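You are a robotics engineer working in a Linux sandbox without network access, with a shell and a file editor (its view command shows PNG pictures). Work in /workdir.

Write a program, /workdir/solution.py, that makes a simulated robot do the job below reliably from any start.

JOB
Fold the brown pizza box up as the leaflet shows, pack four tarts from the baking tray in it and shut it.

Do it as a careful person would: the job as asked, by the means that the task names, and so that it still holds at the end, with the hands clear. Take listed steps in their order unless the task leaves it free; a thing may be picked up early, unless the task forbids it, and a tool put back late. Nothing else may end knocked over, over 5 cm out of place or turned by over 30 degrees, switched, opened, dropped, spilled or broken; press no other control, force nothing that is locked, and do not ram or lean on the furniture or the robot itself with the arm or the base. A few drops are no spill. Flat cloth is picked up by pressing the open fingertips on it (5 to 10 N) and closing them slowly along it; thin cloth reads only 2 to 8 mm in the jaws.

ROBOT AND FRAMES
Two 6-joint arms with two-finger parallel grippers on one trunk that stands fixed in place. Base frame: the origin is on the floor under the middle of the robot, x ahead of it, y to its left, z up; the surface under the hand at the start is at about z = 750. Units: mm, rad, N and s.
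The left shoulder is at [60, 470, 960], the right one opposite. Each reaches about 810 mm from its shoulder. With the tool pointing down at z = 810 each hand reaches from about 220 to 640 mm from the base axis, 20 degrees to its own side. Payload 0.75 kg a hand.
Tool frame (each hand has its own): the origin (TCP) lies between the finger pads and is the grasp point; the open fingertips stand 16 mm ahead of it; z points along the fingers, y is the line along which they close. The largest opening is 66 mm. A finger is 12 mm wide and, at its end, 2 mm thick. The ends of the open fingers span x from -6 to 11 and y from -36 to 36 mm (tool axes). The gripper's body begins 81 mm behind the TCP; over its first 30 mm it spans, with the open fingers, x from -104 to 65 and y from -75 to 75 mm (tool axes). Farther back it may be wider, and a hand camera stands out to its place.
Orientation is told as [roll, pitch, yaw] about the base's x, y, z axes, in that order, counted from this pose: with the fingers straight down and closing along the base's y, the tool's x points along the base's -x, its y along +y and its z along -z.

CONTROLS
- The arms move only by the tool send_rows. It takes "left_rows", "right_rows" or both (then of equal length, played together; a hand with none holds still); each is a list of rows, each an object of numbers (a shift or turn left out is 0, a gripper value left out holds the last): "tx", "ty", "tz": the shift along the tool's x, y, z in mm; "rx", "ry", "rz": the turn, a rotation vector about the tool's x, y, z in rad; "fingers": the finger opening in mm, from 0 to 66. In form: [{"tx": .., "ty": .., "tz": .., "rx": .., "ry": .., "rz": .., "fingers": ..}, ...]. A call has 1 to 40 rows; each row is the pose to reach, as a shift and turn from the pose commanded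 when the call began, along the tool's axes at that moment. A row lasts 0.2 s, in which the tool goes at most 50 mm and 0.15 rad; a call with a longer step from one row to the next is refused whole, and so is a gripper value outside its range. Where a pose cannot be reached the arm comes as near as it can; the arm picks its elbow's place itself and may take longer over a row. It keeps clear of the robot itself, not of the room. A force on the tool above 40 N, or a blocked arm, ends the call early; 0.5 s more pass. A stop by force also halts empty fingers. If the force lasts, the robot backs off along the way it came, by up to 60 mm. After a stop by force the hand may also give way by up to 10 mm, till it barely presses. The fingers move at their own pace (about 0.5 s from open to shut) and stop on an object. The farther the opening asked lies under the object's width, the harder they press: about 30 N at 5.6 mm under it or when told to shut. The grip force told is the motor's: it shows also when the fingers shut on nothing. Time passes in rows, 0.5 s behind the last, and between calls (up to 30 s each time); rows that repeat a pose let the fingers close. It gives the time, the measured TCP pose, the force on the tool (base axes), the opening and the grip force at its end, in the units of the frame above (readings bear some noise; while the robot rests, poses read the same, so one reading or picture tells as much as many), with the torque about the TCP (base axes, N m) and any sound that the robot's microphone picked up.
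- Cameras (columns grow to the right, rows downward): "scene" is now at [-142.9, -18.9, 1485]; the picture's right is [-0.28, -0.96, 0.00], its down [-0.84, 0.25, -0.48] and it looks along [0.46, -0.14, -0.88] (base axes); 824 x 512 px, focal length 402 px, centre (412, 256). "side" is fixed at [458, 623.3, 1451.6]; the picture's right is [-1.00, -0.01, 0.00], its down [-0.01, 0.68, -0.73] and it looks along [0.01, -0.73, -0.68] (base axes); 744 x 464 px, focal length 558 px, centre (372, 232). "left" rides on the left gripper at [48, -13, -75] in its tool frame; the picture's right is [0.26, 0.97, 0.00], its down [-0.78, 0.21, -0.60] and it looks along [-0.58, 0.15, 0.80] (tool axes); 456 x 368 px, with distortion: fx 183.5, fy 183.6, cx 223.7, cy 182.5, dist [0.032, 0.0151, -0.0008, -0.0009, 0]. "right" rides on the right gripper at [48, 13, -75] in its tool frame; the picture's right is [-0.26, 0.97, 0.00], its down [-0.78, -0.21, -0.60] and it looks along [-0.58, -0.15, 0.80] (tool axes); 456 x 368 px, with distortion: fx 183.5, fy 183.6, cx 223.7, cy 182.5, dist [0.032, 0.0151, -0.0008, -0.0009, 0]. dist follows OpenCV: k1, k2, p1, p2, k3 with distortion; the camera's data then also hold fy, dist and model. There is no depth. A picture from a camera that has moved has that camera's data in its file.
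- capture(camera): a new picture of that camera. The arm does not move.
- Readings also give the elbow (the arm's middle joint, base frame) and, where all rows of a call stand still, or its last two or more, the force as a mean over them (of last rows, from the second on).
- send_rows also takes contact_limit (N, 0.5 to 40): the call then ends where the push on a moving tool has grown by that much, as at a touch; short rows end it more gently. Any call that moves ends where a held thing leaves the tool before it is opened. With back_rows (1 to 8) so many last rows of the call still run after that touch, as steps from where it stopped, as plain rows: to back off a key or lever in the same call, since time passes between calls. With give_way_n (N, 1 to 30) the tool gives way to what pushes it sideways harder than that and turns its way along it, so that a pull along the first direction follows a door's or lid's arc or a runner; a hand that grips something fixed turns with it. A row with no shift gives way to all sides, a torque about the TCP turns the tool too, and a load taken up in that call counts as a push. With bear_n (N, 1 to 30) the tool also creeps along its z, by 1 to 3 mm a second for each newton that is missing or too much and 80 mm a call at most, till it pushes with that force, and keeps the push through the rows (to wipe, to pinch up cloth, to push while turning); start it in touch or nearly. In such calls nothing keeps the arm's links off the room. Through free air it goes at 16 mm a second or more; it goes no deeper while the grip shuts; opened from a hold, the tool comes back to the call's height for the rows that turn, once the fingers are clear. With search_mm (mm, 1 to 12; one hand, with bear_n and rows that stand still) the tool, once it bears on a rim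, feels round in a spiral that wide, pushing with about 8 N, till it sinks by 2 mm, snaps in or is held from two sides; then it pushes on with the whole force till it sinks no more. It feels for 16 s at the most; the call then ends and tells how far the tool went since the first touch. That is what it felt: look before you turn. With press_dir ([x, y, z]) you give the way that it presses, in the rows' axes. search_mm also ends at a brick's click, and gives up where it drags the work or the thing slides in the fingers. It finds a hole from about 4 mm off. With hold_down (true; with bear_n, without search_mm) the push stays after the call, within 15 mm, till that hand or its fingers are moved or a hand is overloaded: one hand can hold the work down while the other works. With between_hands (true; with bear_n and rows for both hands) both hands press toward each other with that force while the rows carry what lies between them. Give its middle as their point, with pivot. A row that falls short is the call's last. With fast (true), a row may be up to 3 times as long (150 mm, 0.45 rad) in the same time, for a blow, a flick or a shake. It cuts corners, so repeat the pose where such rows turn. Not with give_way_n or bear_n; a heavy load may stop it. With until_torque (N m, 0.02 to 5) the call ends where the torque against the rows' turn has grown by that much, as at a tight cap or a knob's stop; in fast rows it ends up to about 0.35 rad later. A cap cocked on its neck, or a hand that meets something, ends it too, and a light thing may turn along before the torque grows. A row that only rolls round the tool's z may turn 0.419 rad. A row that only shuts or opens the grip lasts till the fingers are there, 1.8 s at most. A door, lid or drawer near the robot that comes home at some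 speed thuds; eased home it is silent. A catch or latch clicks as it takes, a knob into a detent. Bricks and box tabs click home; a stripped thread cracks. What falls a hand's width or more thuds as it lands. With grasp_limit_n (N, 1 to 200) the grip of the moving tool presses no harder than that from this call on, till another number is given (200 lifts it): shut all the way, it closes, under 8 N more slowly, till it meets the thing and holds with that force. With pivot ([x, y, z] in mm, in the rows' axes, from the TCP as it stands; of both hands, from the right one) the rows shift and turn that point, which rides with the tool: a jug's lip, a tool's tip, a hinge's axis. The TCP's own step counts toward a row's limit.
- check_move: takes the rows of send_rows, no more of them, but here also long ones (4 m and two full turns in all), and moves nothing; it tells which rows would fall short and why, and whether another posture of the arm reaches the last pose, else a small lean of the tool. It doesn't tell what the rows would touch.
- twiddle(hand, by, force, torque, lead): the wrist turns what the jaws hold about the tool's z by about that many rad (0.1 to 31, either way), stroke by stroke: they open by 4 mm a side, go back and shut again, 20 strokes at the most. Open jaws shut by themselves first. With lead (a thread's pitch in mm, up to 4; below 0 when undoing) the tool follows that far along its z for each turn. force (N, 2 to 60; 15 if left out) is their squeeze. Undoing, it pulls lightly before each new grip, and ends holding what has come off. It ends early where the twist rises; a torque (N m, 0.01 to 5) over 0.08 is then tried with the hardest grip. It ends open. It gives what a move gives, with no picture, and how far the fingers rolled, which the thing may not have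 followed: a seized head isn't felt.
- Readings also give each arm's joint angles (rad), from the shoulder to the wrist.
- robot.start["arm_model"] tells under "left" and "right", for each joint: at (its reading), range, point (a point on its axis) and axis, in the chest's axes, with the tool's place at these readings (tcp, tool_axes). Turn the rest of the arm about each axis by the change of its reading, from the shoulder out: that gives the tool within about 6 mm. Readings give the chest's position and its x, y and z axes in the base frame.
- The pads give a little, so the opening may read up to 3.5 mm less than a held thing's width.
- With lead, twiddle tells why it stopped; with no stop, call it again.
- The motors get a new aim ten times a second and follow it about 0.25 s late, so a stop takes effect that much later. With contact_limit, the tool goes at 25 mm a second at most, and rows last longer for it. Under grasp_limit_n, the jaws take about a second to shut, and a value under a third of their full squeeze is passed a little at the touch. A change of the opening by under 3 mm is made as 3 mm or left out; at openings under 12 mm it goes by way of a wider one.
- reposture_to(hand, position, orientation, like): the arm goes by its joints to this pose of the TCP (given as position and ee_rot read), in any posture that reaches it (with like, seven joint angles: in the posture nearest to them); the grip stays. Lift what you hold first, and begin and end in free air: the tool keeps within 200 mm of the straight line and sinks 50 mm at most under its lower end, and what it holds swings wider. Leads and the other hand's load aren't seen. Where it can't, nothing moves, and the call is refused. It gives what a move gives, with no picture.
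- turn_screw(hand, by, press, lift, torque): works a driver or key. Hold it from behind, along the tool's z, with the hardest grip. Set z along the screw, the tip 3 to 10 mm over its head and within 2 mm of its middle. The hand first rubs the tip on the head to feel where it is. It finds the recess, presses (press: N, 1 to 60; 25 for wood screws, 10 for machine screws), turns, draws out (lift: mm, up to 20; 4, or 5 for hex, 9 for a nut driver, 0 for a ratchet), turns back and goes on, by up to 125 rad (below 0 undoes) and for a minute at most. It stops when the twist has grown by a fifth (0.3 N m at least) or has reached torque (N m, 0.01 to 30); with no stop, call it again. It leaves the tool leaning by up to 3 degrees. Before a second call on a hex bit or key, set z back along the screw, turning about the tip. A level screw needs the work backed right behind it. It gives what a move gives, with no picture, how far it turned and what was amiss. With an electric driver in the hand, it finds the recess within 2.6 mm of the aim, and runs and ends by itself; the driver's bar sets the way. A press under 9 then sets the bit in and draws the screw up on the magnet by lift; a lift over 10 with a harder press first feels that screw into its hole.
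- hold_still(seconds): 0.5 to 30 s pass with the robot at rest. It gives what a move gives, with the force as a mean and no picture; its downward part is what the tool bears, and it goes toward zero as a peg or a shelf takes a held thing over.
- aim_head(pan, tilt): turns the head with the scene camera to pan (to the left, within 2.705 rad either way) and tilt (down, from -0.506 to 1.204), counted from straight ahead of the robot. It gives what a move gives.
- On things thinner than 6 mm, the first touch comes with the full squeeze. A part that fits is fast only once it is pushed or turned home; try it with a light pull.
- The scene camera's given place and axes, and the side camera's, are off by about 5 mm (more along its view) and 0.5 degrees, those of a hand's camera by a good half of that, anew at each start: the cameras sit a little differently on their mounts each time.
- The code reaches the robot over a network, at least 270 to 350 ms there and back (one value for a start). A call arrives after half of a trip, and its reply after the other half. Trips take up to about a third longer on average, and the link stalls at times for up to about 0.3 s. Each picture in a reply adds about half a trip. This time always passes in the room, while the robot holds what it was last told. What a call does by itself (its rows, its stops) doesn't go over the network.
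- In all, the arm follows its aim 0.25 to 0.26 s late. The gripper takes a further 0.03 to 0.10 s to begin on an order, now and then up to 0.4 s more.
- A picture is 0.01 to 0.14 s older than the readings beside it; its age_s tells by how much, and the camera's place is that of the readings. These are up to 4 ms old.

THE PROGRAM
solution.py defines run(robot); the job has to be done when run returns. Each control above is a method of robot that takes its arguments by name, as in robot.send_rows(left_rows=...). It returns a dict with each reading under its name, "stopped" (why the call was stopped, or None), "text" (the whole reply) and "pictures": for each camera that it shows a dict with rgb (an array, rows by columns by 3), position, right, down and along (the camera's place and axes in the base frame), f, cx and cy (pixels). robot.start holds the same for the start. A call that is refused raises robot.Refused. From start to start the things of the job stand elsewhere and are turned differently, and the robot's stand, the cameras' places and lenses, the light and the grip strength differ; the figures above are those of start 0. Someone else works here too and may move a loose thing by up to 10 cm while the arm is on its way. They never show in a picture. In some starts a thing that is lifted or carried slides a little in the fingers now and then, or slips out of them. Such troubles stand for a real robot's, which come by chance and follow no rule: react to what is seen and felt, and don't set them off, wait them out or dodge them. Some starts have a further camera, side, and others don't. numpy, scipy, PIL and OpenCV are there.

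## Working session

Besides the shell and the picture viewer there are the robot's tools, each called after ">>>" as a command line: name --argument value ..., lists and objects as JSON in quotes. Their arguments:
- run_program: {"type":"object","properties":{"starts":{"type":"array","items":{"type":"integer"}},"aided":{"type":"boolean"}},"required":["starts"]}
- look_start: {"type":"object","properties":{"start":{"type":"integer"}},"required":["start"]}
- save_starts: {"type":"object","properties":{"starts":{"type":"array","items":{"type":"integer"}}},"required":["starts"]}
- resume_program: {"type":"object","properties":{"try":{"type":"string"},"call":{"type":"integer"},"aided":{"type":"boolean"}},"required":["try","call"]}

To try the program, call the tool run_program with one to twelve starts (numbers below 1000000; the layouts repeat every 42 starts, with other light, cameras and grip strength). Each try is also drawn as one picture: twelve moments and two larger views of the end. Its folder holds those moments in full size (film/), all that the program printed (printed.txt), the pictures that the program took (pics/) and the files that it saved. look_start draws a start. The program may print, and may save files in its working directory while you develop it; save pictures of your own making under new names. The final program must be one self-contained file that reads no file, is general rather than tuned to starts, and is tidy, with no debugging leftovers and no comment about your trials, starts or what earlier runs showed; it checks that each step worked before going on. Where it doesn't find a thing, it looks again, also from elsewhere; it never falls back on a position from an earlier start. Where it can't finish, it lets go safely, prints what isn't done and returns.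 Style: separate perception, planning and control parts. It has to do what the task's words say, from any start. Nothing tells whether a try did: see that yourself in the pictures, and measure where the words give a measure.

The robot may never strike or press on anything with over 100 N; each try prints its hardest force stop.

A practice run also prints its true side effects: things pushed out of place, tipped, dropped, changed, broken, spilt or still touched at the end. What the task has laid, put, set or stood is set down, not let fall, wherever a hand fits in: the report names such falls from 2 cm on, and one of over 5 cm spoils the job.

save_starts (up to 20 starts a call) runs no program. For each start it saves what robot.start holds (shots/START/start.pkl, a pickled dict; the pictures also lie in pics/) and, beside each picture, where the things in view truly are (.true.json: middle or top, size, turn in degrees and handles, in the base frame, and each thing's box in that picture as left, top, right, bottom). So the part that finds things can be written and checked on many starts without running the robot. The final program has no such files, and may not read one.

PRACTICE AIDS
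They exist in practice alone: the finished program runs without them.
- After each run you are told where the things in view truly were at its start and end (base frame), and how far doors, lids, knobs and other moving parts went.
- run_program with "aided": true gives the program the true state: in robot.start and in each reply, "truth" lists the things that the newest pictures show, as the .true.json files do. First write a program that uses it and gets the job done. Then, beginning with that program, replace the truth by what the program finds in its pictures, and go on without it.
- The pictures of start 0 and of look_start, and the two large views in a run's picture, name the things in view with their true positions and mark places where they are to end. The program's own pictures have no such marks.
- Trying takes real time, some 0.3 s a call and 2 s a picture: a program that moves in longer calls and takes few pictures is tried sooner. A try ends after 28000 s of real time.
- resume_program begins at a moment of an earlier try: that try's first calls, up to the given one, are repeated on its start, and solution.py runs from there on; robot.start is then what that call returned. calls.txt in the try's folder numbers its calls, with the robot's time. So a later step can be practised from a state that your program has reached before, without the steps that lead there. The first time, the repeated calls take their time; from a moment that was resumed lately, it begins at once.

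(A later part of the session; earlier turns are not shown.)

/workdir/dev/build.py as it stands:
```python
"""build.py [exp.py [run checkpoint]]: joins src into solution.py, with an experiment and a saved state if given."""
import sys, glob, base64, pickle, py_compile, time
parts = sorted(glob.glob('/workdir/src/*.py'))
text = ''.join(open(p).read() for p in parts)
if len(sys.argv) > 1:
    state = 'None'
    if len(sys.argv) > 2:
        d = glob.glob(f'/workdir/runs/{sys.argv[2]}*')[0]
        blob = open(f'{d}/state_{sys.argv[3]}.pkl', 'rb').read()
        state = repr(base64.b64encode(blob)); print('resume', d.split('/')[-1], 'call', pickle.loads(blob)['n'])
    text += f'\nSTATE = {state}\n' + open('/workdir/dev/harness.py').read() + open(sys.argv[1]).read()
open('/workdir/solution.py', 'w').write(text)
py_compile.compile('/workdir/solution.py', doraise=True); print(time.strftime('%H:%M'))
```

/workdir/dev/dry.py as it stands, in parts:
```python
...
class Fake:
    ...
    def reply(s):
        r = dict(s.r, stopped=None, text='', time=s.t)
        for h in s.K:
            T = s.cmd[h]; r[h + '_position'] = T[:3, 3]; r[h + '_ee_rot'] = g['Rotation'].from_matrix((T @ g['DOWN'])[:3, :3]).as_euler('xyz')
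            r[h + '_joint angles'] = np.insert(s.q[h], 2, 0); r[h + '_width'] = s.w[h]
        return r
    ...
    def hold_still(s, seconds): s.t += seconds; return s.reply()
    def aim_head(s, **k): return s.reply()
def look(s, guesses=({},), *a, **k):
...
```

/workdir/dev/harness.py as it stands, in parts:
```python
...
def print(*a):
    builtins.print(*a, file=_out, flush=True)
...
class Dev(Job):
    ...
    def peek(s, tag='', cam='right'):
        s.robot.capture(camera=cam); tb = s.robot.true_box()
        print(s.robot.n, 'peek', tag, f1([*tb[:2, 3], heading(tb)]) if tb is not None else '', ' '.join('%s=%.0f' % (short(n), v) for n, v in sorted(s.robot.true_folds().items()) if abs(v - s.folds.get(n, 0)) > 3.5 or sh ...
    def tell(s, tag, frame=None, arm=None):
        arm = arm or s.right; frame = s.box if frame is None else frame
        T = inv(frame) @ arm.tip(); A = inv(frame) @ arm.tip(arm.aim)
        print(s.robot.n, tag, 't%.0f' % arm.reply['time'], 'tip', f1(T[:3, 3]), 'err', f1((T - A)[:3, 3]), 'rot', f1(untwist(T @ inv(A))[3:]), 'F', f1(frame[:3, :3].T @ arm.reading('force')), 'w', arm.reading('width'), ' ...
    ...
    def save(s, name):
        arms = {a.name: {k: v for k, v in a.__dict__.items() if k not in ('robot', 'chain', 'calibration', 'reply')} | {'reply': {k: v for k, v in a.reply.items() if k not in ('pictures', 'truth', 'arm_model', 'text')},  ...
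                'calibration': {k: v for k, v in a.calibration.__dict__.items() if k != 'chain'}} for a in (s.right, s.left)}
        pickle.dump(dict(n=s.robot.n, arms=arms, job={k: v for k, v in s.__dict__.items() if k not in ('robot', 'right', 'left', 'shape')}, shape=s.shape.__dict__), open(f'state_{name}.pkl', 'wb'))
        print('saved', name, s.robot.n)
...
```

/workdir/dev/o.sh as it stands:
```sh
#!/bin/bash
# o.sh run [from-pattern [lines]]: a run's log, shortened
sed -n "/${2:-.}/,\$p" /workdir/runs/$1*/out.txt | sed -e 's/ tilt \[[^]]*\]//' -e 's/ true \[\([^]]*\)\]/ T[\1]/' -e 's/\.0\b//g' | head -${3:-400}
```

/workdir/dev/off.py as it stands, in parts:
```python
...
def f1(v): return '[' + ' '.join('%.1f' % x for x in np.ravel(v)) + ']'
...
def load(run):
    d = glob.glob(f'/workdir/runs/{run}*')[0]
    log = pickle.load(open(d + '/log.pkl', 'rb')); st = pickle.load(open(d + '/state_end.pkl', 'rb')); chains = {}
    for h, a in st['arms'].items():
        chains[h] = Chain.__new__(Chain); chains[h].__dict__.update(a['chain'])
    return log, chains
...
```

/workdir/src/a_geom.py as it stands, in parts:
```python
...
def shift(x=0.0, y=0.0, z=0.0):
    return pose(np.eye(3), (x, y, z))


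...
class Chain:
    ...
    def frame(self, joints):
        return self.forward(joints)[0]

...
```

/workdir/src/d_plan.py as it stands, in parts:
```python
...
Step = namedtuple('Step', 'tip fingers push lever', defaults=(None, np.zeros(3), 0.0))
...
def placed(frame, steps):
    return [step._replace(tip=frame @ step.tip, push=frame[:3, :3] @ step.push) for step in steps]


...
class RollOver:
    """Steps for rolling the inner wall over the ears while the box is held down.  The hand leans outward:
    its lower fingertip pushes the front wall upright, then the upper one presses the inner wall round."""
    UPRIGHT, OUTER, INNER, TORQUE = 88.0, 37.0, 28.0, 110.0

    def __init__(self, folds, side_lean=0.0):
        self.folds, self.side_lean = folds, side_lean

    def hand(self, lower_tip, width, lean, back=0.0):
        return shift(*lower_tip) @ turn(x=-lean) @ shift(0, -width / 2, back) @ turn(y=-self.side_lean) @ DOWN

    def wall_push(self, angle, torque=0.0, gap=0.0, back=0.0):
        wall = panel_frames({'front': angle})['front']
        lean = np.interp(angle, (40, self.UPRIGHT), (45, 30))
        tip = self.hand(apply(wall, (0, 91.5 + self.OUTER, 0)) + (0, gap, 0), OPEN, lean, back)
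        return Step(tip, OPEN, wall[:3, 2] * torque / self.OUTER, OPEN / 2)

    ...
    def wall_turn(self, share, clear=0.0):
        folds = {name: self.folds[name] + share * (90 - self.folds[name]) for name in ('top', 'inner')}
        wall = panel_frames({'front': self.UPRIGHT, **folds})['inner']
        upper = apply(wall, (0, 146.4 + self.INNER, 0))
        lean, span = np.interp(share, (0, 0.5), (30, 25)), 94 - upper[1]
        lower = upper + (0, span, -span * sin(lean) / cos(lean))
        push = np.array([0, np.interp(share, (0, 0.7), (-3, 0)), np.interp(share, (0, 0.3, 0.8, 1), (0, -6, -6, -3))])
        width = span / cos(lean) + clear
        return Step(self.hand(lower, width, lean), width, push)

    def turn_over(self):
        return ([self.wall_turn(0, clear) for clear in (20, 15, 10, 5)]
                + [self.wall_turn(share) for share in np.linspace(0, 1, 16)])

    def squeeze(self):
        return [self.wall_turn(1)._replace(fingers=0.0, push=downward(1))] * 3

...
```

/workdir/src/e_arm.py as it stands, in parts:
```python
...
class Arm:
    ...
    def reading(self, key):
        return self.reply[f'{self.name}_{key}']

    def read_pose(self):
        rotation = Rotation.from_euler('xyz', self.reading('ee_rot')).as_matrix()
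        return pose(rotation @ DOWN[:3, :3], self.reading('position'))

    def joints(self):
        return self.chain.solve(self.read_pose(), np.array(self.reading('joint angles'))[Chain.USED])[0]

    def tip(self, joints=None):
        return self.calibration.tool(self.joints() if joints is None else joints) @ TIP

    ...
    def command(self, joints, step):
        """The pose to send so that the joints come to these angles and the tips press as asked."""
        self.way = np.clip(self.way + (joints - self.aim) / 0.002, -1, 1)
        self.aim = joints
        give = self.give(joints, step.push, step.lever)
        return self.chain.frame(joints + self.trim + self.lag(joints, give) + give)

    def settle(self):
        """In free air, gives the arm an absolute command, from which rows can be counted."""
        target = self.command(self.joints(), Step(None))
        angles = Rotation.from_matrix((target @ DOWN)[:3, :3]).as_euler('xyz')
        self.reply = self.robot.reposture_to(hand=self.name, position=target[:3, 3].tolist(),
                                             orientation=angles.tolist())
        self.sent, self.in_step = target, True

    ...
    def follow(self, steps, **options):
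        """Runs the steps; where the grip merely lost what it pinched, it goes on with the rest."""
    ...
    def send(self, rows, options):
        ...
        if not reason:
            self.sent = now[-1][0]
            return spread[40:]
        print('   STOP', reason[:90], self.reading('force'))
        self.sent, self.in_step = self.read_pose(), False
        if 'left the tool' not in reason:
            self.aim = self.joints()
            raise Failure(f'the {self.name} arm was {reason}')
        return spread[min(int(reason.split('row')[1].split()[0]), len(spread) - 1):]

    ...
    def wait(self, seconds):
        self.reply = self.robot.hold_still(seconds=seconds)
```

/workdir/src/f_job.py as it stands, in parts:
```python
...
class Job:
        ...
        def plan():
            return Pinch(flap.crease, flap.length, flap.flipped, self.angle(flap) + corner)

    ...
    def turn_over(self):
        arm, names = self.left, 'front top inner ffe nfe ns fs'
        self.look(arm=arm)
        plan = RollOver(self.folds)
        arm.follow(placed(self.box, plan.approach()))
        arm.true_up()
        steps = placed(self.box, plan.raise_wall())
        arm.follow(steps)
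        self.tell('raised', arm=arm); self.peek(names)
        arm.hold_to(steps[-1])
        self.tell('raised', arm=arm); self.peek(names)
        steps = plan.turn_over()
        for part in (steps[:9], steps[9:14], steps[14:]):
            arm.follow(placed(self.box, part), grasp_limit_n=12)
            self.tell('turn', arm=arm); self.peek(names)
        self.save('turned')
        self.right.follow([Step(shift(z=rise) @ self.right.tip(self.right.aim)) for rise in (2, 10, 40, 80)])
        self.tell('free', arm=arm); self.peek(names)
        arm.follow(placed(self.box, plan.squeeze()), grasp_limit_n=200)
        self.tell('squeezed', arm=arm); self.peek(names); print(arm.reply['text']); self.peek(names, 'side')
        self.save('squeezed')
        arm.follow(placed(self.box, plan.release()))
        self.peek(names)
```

```bash
cd /workdir && cat > dev/t14.py <<'E'
exec(open('/workdir/dev/off.py').read())
log, ch = load(sys.argv[1])
for m in log['moves']:
    if m['arm'] != sys.argv[2]: continue
    c = ch[m['arm']]
    print(m['n'], 'ok' if m['ok'] else 'STOP', 'meas-sent', f1((c.frame(m['joints']) - m['sent'])[:3, 3]), 'meas-aim', f1((c.frame(m['joints']) - c.frame(m['aim']))[:3, 3]), 'F', f1(m['force']))
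E
python3 dev/t14.py 030 left; echo; python3 dev/t14.py 029 left | tail -3; echo;  python3 dev/t14.py 028 right | head -24
```

```text
358 ok meas-sent [-2.8 5.0 -7.9] meas-aim [-0.2 0.6 0.4] F [-2.5 2.9 1.0]
359 ok meas-sent [7.6 12.4 -12.0] meas-aim [2.1 2.4 -0.1] F [-3.7 9.3 1.7]
361 ok meas-sent [9.7 12.6 -12.4] meas-aim [1.9 0.3 -0.3] F [-4.6 9.0 1.5]
363 STOP meas-sent [-0.0 0.0 0.0] meas-aim [1.2 -1.6 2.7] F [3.1 -4.2 4.3]
364 STOP meas-sent [8.2 4.4 1.1] meas-aim [1.2 -1.4 2.6] F [1.8 -0.6 2.2]
366 STOP meas-sent [5.2 0.0 11.7] meas-aim [1.9 -2.5 12.7] F [0.1 3.7 4.4]
368 STOP meas-sent [-0.8 -2.7 -0.3] meas-aim [2.0 -8.1 17.0] F [4.4 -6.8 3.5]
372 STOP meas-sent [-1.5 1.3 -7.0] meas-aim [2.2 -5.7 15.5] F [3.3 -4.3 -1.0]
375 STOP meas-sent [2.3 -0.6 -8.9] meas-aim [4.0 -4.8 13.6] F [3.6 -4.4 -1.6]

371 ok meas-sent [-2.6 2.6 -15.0] meas-aim [0.8 -4.2 9.2] F [3.9 -4.6 5.5]
373 ok meas-sent [-2.6 3.6 -15.4] meas-aim [0.8 -3.2 8.8] F [0.1 -0.7 0.4]
376 ok meas-sent [-0.9 1.1 -25.3] meas-aim [0.0 -2.1 -3.2] F [4.1 -6.6 -1.0]

310 ok meas-sent [-5.1 -3.4 -4.0] meas-aim [-0.4 -0.9 0.1] F [-1.6 -1.7 0.4]
312 ok meas-sent [-2.4 -1.7 -1.0] meas-aim [-0.9 -0.4 0.6] F [0.3 0.3 2.2]
313 ok meas-sent [2.1 1.7 4.8] meas-aim [-1.5 -0.3 -1.1] F [-1.5 -0.5 17.3]
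314 ok meas-sent [0.7 1.6 3.2] meas-aim [-1.5 -0.3 -1.1] F [-2.0 -0.6 13.8]
315 ok meas-sent [2.0 3.3 2.3] meas-aim [-1.5 -0.5 -1.6] F [2.7 2.2 14.0]
316 ok meas-sent [-0.9 3.3 1.9] meas-aim [-1.5 -0.4 -1.6] F [-0.4 1.0 13.1]
317 ok meas-sent [0.1 0.9 2.4] meas-aim [-0.5 -2.8 -1.1] F [-1.6 -1.5 13.7]
318 STOP meas-sent [0.0 -0.0 0.0] meas-aim [-1.3 2.5 -3.2] F [-1.4 -1.1 6.2]
319 STOP meas-sent [-1.0 8.9 5.5] meas-aim [-1.2 2.6 -3.2] F [-3.3 4.0 15.2]
321 STOP meas-sent [-5.3 -2.4 -11.8] meas-aim [1.2 -2.7 -2.9] F [-0.3 0.1 -2.1]
323 ok meas-sent [-5.2 1.5 -7.2] meas-aim [-2.0 -1.1 -0.6] F [-1.3 0.1 -1.7]
325 ok meas-sent [-7.3 -3.7 -5.1] meas-aim [-2.4 -1.3 -1.1] F [-2.4 -1.3 -0.4]
327 ok meas-sent [-1.3 -1.2 -1.1] meas-aim [0.3 -0.1 0.4] F [1.3 0.2 1.6]
328 ok meas-sent [3.5 0.4 3.5] meas-aim [-0.4 -0.3 -1.3] F [-1.1 -0.8 15.6]
329 ok meas-sent [3.9 -2.4 3.5] meas-aim [-0.0 -3.1 -1.3] F [-1.8 -1.8 17.4]
330 STOP meas-sent [-1.2 10.4 3.1] meas-aim [-1.8 6.8 -3.1] F [-0.2 4.5 21.8]
332 STOP meas-sent [0.0 -0.0 0.0] meas-aim [12.8 -24.9 -55.6] F [1.3 0.1 -0.2]
333 STOP meas-sent [-4.0 -1.7 -8.2] meas-aim [1.1 0.4 2.7] F [-0.8 -0.1 -2.3]
335 ok meas-sent [-4.0 2.1 -3.6] meas-aim [-1.2 -0.5 0.4] F [-1.6 1.1 -0.3]
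337 ok meas-sent [-3.0 -0.9 -4.9] meas-aim [-0.4 0.4 -0.3] F [1.9 -0.4 -0.3]
339 ok meas-sent [-0.0 0.9 -0.5] meas-aim [1.3 2.0 -0.0] F [1.8 -1.2 4.8]
340 ok meas-sent [-2.2 -5.7 -16.1] meas-aim [-0.2 -0.3 -2.7] F [-0.2 0.6 -2.2]
341 ok meas-sent [-4.0 -2.6 -13.6] meas-aim [-0.2 -0.9 -0.9] F [0.4 0.2 -2.3]
352 ok meas-sent [-3.9 -2.3 -7.2] meas-aim [-0.7 2.0 -2.0] F [-2.7 -2.3 1.3]
```

```bash
cd /workdir && grep -h -A1 "swept 1[45]" runs/02[0-4]*/out.txt | grep peek | cut -c1-100; python3 - <<'E'
p='src/d_plan.py'; s=open(p).read()
s=s.replace("lean, span = np.interp(share, (0, 0.5), (30, 25)), 94 - upper[1]","lean, span = 32, 94 - upper[1]")
s=s.replace("np.interp(angle, (40, self.UPRIGHT), (45, 30))","np.interp(angle, (40, self.UPRIGHT), (45, 32))")
s=s.replace("88.0, 37.0, 28.0, 110.0","88.0, 35.0, 26.0, 110.0")
open(p,'w').write(s)
p='src/e_arm.py'; s=open(p).read()
s=s.replace("""        target = self.command(self.joints(), Step(None))
        angles""","""        self.command_absolutely(self.command(self.joints(), Step(None)))

    def command_absolutely(self, target):
        angles""")
s=s.replace("""        return spread[min(int(reason.split('row')[1].split()[0]), len(spread) - 1):]""","""        done = int(reason.split('row')[1].split()[0])
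        if 'bear_n' not in options:
            self.command_absolutely(now[done - 1][0])
            print('   resync', self.reply['stopped'], self.reading('force'), np.round((self.read_pose() - self.sent)[:3, 3], 1))
        return spread[min(done, len(spread) - 1):]""")
open(p,'w').write(s)
p='src/f_job.py'; s=open(p).read()
a=s.index("        steps = plan.turn_over()\n")
s=s[:a]+'''        steps = plan.turn_over()
        self.save('upright')
        for part in (steps[:9], steps[9:14], steps[14:]):
            arm.follow(placed(self.box, part))
            self.tell('turn', arm=arm); self.peek(names)
        self.save('turned')
        arm.follow(placed(self.box, plan.squeeze()), grasp_limit_n=200)
        arm.wait(2)
        self.tell('squeezed', arm=arm); self.peek(names)
        self.save('squeezed')
        start = self.right.tip(self.right.aim)
        for rises in ((0, 3, 6, 9, 12, 15, 18, 21), range(24, 46, 3), range(48, 90, 4)):
            self.right.follow([Step(shift(0, rise * 0.25, rise) @ start) for rise in rises])
            self.tell('free', arm=arm); self.peek(names)
        print(self.robot.check_move(left_rows=[{'tz': -10.0}])['text'])
'''
open(p,'w').write(s)
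E
cat > dev/x2.py <<'E'
def exp(j):
    j.turn_over(); j.save('front')
E
sed -i 's/    def aim_head/    def check_move(s, **k): return s.reply()\n    def aim_head/' dev/dry.py
python3 dev/build.py dev/x2.py 028 held && python3 dev/dry.py 0
```

```text
54 peek  [451.0 -210.0 -23.0] ns=121
65 peek  [471.0 -216.0 -24.0] ns=133
76 peek  [481.0 -220.0 -25.0] nbe=-5 nfe=-5 ns=137
46 peek  [428.0 -209.0 -24.0] ns=134
131 peek  [372.0 -317.0 -1.0] fs=113 ns=80
143 peek  [360.0 -318.0 -1.0] fbe=-2 ffe=-2 fs=137 ns=80
resume 028_start0 call 356
20:16
sim time 28.99999999999996
```

>>> resume_program --try "028_start0" --call 356 --aided true

```text
start 0: the program ran to its end; ended at 785 s after 21 calls; force stops 0; side effects: tart box front is still touched; tart box inner is still touched; picture: runs/032_start0/film.png
truly, at the start (base frame, mm): brown pizza box middle [438.0, -149.0, 751.0], turned 156.0 degrees; tart middle [501.0, 224.0, 764.0], turned 87.0 degrees; brown pizza box inside top [438.0, -150.0, 753.0], turned 156.0 degrees; tart middle [564.0, 124.0, 764.0], turned 37.0 degrees; tart middle [583.0, 206.0, 764.0], turned 137.0 degrees; tart middle [482.0, 143.0, 764.0], turned -13.0 degrees; baking tray middle [532.0, 174.0, 754.0], turned -13.0 degrees; brown pizza box right front ear middle [385.0, 3.0, 751.0], turned to -0.0 degrees (shut 90.0, open 0.0); brown pizza box right side middle [337.0, -104.0, 751.0], turned to 0.0 degrees (shut 90.0, open 0.0); red towel middle [416.0, 440.0, 771.0], its own corners [[446.0, 491.0, 751.0], [460.0, 377.0, 751.0], [414.0, 402.0, 787.0], [389.0, 546.0, 751.0]], 27% lying open; brown pizza box right back ear middle [291.0, -209.0, 751.0], turned to 0.0 degrees (shut 90.0, open 0.0); brown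 pizza box inner wall middle [508.0, 7.0, 751.0], turned to 0.0 degrees (shut 90.0, open 0.0); brown pizza box wall top middle [497.0, -18.0, 751.0], turned to -0.0 degrees (shut 90.0, open 0.0); brown pizza box front wall middle [486.0, -43.0, 751.0], turned to -0.0 degrees (shut 90.0, open 0.0); brown pizza box back wall middle [391.0, -255.0, 751.0], turned to -0.0 degrees (shut 90.0, open 0.0); brown pizza box right lid wing middle [253.0, -317.0, 751.0], turned to 0.0 degrees (shut 90.0, open 0.0)
truly, at the end (base frame, mm): brown pizza box middle [403.0, -168.0, 798.0], turned 180.0 degrees; tart middle [501.0, 224.0, 764.0], turned 87.0 degrees; brown pizza box inside top [403.0, -168.0, 800.0], turned 180.0 degrees; tart middle [564.0, 124.0, 764.0], turned 37.0 degrees; tart middle [583.0, 206.0, 764.0], turned 137.0 degrees; tart middle [482.0, 143.0, 764.0], turned -13.0 degrees; brown pizza box wall top middle [404.0, -66.0, 796.0], turned to 61.0 degrees (shut 90.0, open 0.0); brown pizza box inner wall middle [404.0, -80.0, 779.0], turned to 118.5 degrees (shut 90.0, open 0.0); brown pizza box front wall middle [404.0, -76.0, 773.0], turned to 90.5 degrees (shut 90.0, open 0.0); brown pizza box right front ear middle [346.0, -78.0, 775.0], turned to 90.0 degrees (shut 90.0, open 0.0); brown pizza box right back ear middle [342.0, -234.0, 865.0], turned to 82.3 degrees (shut 90.0, open 0.0); brown pizza box left back ear middle [464.0, -234.0, 865.0], turned to 83.9 degrees (shut 90.0, open 0.0); brown pizza box back wall middle [403.0, -268.0, 854.0], turned to -3.6 degrees (shut 90.0, open 0.0); brown pizza box right side middle [316.0, -155.0, 819.0], turned to 87.9 degrees (shut 90.0, open 0.0); brown pizza box left side middle [491.0, -156.0, 818.0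], turned to 87.9 degrees (shut 90.0, open 0.0); brown pizza box lid middle [402.0, -369.0, 900.0], turned to -2.8 degrees (shut 90.0, open 0.0)
truly, parts that move: brown pizza box right front ear turns from 90 (shut) to 0 (open) degrees: -0 at the start, -0 to 90.7 on the way, 90 at the end; brown pizza box right side turns from 90 (shut) to 0 (open) degrees: 0 at the start, 0 to 87.9 on the way, 87.9 at the end; brown pizza box right back ear turns from 90 (shut) to 0 (open) degrees: 0 at the start, 0 to 82.3 on the way, 82.3 at the end; brown pizza box inner wall turns from 90 (shut) to 0 (open) degrees: 0 at the start, 0 to 120 on the way, 118.5 at the end; brown pizza box wall top turns from 90 (shut) to 0 (open) degrees: -0 at the start, -0 to 61 on the way, 61 at the end; brown pizza box front wall turns from 90 (shut) to 0 (open) degrees: -0 at the start, -0 to 90.5 on the way, 90.5 at the end; brown pizza box back wall turns from 90 (shut) to 0 (open) degrees: -0 at the start, -3.6 to 0.1 on the way, -3.6 at the end; brown pizza box right lid wing turns from 90 (shut) to 0 (open) degrees: 0 at the start, 0 to 0 on the way, 0 at the end
```

```bash
cd /workdir && dev/o.sh 032
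```

```text
357 look 131/17 box [403.4 -166.6 749.8 -0.2] T[401 -165 0] top=25(33) inner=67(59)
359 raised t759 tip [1.5 66.8 54.4] err [1.5 0.6 0.6] rot [-0 -0.2 0.5] F [-3.8 9.2 2] w 66 g 0.1
360 peek front top inner ffe nfe ns fs [401 -165 0] ffe=94 fs=79 front=87 inner=59 nfe=89 ns=80 top=30
360 raised t759 tip [1.5 66.8 54.4] err [1.5 0.6 0.6] rot [-0 -0.2 0.5] F [-3.8 9.2 2] w 66 g 0.1
361 peek front top inner ffe nfe ns fs [401 -165 0] ffe=94 fs=79 front=87 inner=59 nfe=89 ns=80 top=30
saved upright 361
362 turn t763 tip [2.2 78.3 41.6] err [2.2 -0.6 5.9] rot [-0.4 -0.2 -0] F [-1.7 3.4 9.4] w 34.8 g 4.3
363 peek front top inner ffe nfe ns fs [401 -166 0] ffe=91 fs=81 front=89 inner=83 nfe=91 ns=81 top=23
364 turn t766 tip [2.7 79.4 37.3] err [2.7 -2.6 12.4] rot [-0.9 -0.1 -0.1] F [-2.7 6.3 17.6] w 30 g 11.1
365 peek front top inner ffe nfe ns fs [401 -166 0] ffe=89 fs=82 front=89 inner=99 nfe=89 ns=82 top=22
366 turn t769 tip [2.6 82.7 33.9] err [2.6 -6.3 13.3] rot [-1.3 -1 0.2] F [4.3 -7 6.9] w 22.2 g 27.3
367 peek front top inner ffe nfe ns fs [401 -166 0] ffe=90 fs=85 front=89 inner=112 nfe=90 ns=85 top=32
saved turned 367
369 squeezed t774 tip [2.2 84 32.8] err [2.2 -5 12.3] rot [-1.1 -1.1 -0.1] F [1 -3 0.8] w 18.6 g 23.7
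370 peek front top inner ffe nfe ns fs [401 -166 0] ffe=90 fs=86 front=90 inner=120 nfe=90 ns=86 top=34
saved squeezed 370
371 free t774 tip [2.2 84 32.8] err [2.2 -5 12.3] rot [-1.1 -1.1 -0.1] F [1 -3 0.8] w 18.6 g 23.7
372 peek front top inner ffe nfe ns fs [403 -168 0] ffe=90 fs=87 front=90 inner=118 nfe=90 ns=87 top=48
373 free t774 tip [2.2 84 32.8] err [2.2 -5 12.3] rot [-1.1 -1.1 -0.1] F [1 -3 0.8] w 18.6 g 23.7
374 peek front top inner ffe nfe ns fs [405 -169 0] back=-4 ffe=90 fs=88 front=90 inner=119 nfe=90 ns=88 top=57
375 free t774 tip [2.2 84 32.8] err [2.2 -5 12.3] rot [-1.1 -1.1 -0.1] F [1 -3 0.8] w 18.6 g 23.7
376 peek front top inner ffe nfe ns fs [403 -168 0] back=-4 ffe=90 fs=88 front=90 inner=118 nfe=90 ns=88 top=61
every row is in reach
saved front 377
saved end 377
real 31 s
```

```bash
cd /workdir && ls && wc -l src/*.py dev/*.py && cat src/a_geom.py src/b_box.py
```

```text
__pycache__
dev
pics
runs
shots
solution.py
src
start0
v
   138 src/a_geom.py
    89 src/b_box.py
   313 src/c_see.py
   179 src/d_plan.py
   199 src/e_arm.py
   262 src/f_job.py
     1 dev/armmodel.py
    13 dev/build.py
    47 dev/dry.py
    21 dev/e1.py
    15 dev/e2.py
    11 dev/e3.py
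    21 dev/e4.py
    16 dev/e5.py
    18 dev/e6.py
    14 dev/e7.py
    12 dev/e8.py
    21 dev/e9.py
    89 dev/harness.py
    27 dev/kin.py
   149 dev/lib.py
     3 dev/model0.py
    18 dev/mont.py
    41 dev/off.py
    12 dev/summ.py
    11 dev/t.py
    16 dev/t1.py
    10 dev/t10.py
    13 dev/t11.py
    13 dev/t12.py
    10 dev/t13.py
     6 dev/t14.py
    13 dev/t2.py
    36 dev/t3.py
    13 dev/t4.py
     6 dev/t5.py
    24 dev/t6.py
    39 dev/t7.py
    27 dev/t8.py
    10 dev/t9.py
    35 dev/util.py
   161 dev/vis.py
    14 dev/x1.py
     2 dev/x2.py
  2188 total
"""Folds a pizza box from its blank, packs four tarts in it and shuts it.

Lengths are in mm and angles in degrees, except joint angles, which are in rad.
The box frame lies on the table under the middle of the box's floor, with y
toward the roll-over front wall and x toward the side far from the robot.
The tip frame has the tool's axes and lies midway between the fingertips.
"""
import math
from collections import namedtuple

import cv2
import numpy as np
from scipy.linalg import block_diag
from scipy.spatial.transform import Rotation


# ==========================================================================
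# Geometry
# ==========================================================================

def sin(degrees):
    return math.sin(math.radians(degrees))


def cos(degrees):
    return math.cos(math.radians(degrees))


def pose(rotation, position):
    frame = np.eye(4)
    frame[:3, :3] = rotation
    frame[:3, 3] = position
    return frame


def shift(x=0.0, y=0.0, z=0.0):
    return pose(np.eye(3), (x, y, z))


def twist(six):
    """The frame with this shift and rotation vector."""
    return pose(Rotation.from_rotvec(np.radians(six[3:6])).as_matrix(), six[:3])


def untwist(frame):
    return np.r_[frame[:3, 3], np.degrees(Rotation.from_matrix(frame[:3, :3]).as_rotvec())]


def turn(x=0.0, y=0.0, z=0.0):
    return twist([0, 0, 0, x, y, z])


def inv(frame):
    return pose(frame[:3, :3].T, -frame[:3, :3].T @ frame[:3, 3])


def apply(frame, points):
    return np.asarray(points, float) @ frame[:3, :3].T + frame[:3, 3]


def blend(a, b, share):
    return a @ twist(untwist(inv(a) @ b) * share)


def heading(frame):
    return math.degrees(math.atan2(frame[1, 0], frame[0, 0]))


def square_up(columns):
    """The rotation nearest to three measured axes."""
    u, _, v = np.linalg.svd(np.array(columns, float).T)
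    return u @ v


def unit(vectors):
    return vectors / (np.linalg.norm(vectors, axis=-1, keepdims=True) + 1e-9)


def slopes(function, at, step=0.02):
    """The Jacobian of a function, by differences."""
    middle = function(at)
    return np.array([(function(at + step * e) - middle) / step for e in np.eye(len(at))]).T


def inside(polygon, points):
    a = np.asarray(polygon, float)
    b = np.roll(a, -1, 0)
    x, y = points[:, :1], points[:, 1:2]
    with np.errstate(all='ignore'):
        crossing = a[:, 0] + (y - a[:, 1]) * (b[:, 0] - a[:, 0]) / (b[:, 1] - a[:, 1])
        return (((a[:, 1] > y) != (b[:, 1] > y)) & (x < crossing)).sum(1) % 2 == 1


DOWN = turn(y=180)
TIP = shift(3.7, 0, 16)
OPEN = 66.0
TABLE = 750.0


class Chain:
    """One arm's six joints, from the robot's own arm model."""
    USED = [0, 1, 3, 4, 5, 6]

    def __init__(self, model, chest):
        self.zero = np.array(model['at'])[self.USED]
        self.limits = np.array(model['range'])[self.USED]
        self.points = np.array(model['point'])[self.USED] + chest
        self.axes = unit(np.array(model['axis'])[self.USED])
        self.tool = pose(square_up(model['tool_axes']), np.array(model['tcp']) + chest)
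        self.shoulder = self.points[1]

    def forward(self, joints):
        """The tool's frame and its Jacobian."""
        frame, axes, points = np.eye(4), [], []
        turns = Rotation.from_rotvec(self.axes * (joints - self.zero)[:, None]).as_matrix()
        for axis, point, rotation in zip(self.axes, self.points, turns):
            axes.append(frame[:3, :3] @ axis)
            points.append(frame[:3, :3] @ point + frame[:3, 3])
            frame = frame @ pose(rotation, point - rotation @ point)
        frame = frame @ self.tool
        return frame, np.vstack([np.cross(axes, frame[:3, 3] - points).T, np.transpose(axes)])

    def frame(self, joints):
        return self.forward(joints)[0]

    def solve(self, target, joints):
        """The joints nearest to the given ones that reach the target, and what they miss it by."""
        weights = np.array([1, 1, 1, 200, 200, 200.0])
        for _ in range(60):
            frame, jacobian = self.forward(joints)
            rotation = Rotation.from_matrix(target[:3, :3] @ frame[:3, :3].T).as_rotvec()
            error = np.r_[target[:3, 3] - frame[:3, 3], rotation] * weights
            if np.abs(error).max() < 0.02:
                break
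            jacobian = jacobian * weights[:, None]
            step = np.linalg.solve(jacobian.T @ jacobian + 9 * np.eye(6), jacobian.T @ error)
            joints = joints + step / max(1, np.abs(step).max() / 0.3)
        return joints, np.abs(error).max()


# ==========================================================================
# The box: panels of the flat blank, each hinged to its parent
# ==========================================================================

CARD = 2.8
WALL = 48.0
SIDES = {'near': -1, 'far': 1}
Panel = namedtuple('Panel', 'parent crease axis outline')


def mirrored(outline):
    return [(-x, y) for x, y in outline[::-1]]


def blank_panels():
    def across(parent, crease, way, half):
        return Panel(parent, (0, crease), (way, 0), half + mirrored(half))

    panels = {
        'floor': across(None, 0, 1, [(86.5, -91.5), (86.5, 91.5)]),
        'front': across('floor', 91.5, 1, [(86.5, 91.5), (86.5, 139.5)]),
        'top': across('front', 139.5, 1, [(82.5, 139.5), (82.5, 146.4)]),
        'inner': across('top', 146.4, 1, [(82.5, 146.4), (82.5, 191.5), (64, 191.5),
                                          (62, 194), (31, 194), (29, 191.5)]),
        'back': across('floor', -91.5, -1, [(86.5, -139.5), (86.5, -91.5)]),
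        'lid': across('back', -139.5, -1, [(82, -312), (82, -139.5)]),
        'flap': across('lid', -312, -1, [(66, -350), (77, -312)]),
    }
    for name, sign in SIDES.items():
        place = list if sign > 0 else mirrored
        side = name + ' side'
        panels[side] = Panel('floor', (86.5 * sign, 0), (0, -sign), place(
            [(86.5, -88), (134.5, -88), (134.5, 88), (86.5, 88)]))
        panels[name + ' front ear'] = Panel(side, (0, 88), (1, 0), place(
            [(89.5, 88), (133, 88), (133, 128), (120, 146.5), (89.5, 146.5)]))
        panels[name + ' back ear'] = Panel(side, (0, -88), (-1, 0), place(
            [(89.5, -142), (120, -142), (133, -124), (133, -88), (89.5, -88)]))
        panels[name + ' wing'] = Panel('lid', (82 * sign, 0), (0, -sign), place(
            [(82, -303), (121, -291), (121, -187), (109, -168), (95, -153), (82, -147)]))
    return panels


PANELS = blank_panels()
SLOTS = [[(x - 18, 82), (x - 18, 87), (x + 18, 87), (x + 18, 82)] for x in (47, -47)]


def panel_frames(folds):
    """For each panel, the map from the flat blank's coordinates to the box frame."""
    frames = {None: np.eye(4)}
    for name, panel in PANELS.items():
        hinge = np.array([*panel.crease, CARD / 2])
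        rotation = turn(*np.multiply(panel.axis, folds.get(name, 0.0)))[:3, :3]
        frames[name] = frames[panel.parent] @ pose(rotation, hinge - rotation @ hinge)
    del frames[None]
    return frames


def edge_samples(gap=5.0):
    """Rows of panel number, place and direction along all edges of the blank."""
    rows = []
    for number, (name, panel) in enumerate(PANELS.items()):
        for outline in [panel.outline] + (SLOTS if name == 'floor' else []):
            corners = np.array(outline, float)
            for a, b in zip(corners, np.roll(corners, -1, 0)):
                count = int(np.linalg.norm(b - a) / gap + 0.1)
                rows += [(number, *(a + (i + 0.5) / count * (b - a)), *unit(b - a)) for i in range(count)]
    return np.array(rows)


EDGES = edge_samples()


def ray_hits(frames, eye, points):
    """Per panel and point, where the ray through the point meets the panel: 1 at the point, inf if never."""
    hits = np.full((len(PANELS), len(points)), np.inf)
    for number, (name, panel) in enumerate(PANELS.items()):
        back = inv(frames[name])
        start = apply(back, eye)
        way = apply(back, points) - start
        with np.errstate(all='ignore'):
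            share = (CARD / 2 - start[2]) / way[:, 2]
            spot = start + share[:, None] * way
        met = (share > 0) & inside(panel.outline, spot)
        for slot in SLOTS if name == 'floor' else []:
            met &= ~inside(slot, spot)
        hits[number, met] = share[met]
    return hits
```

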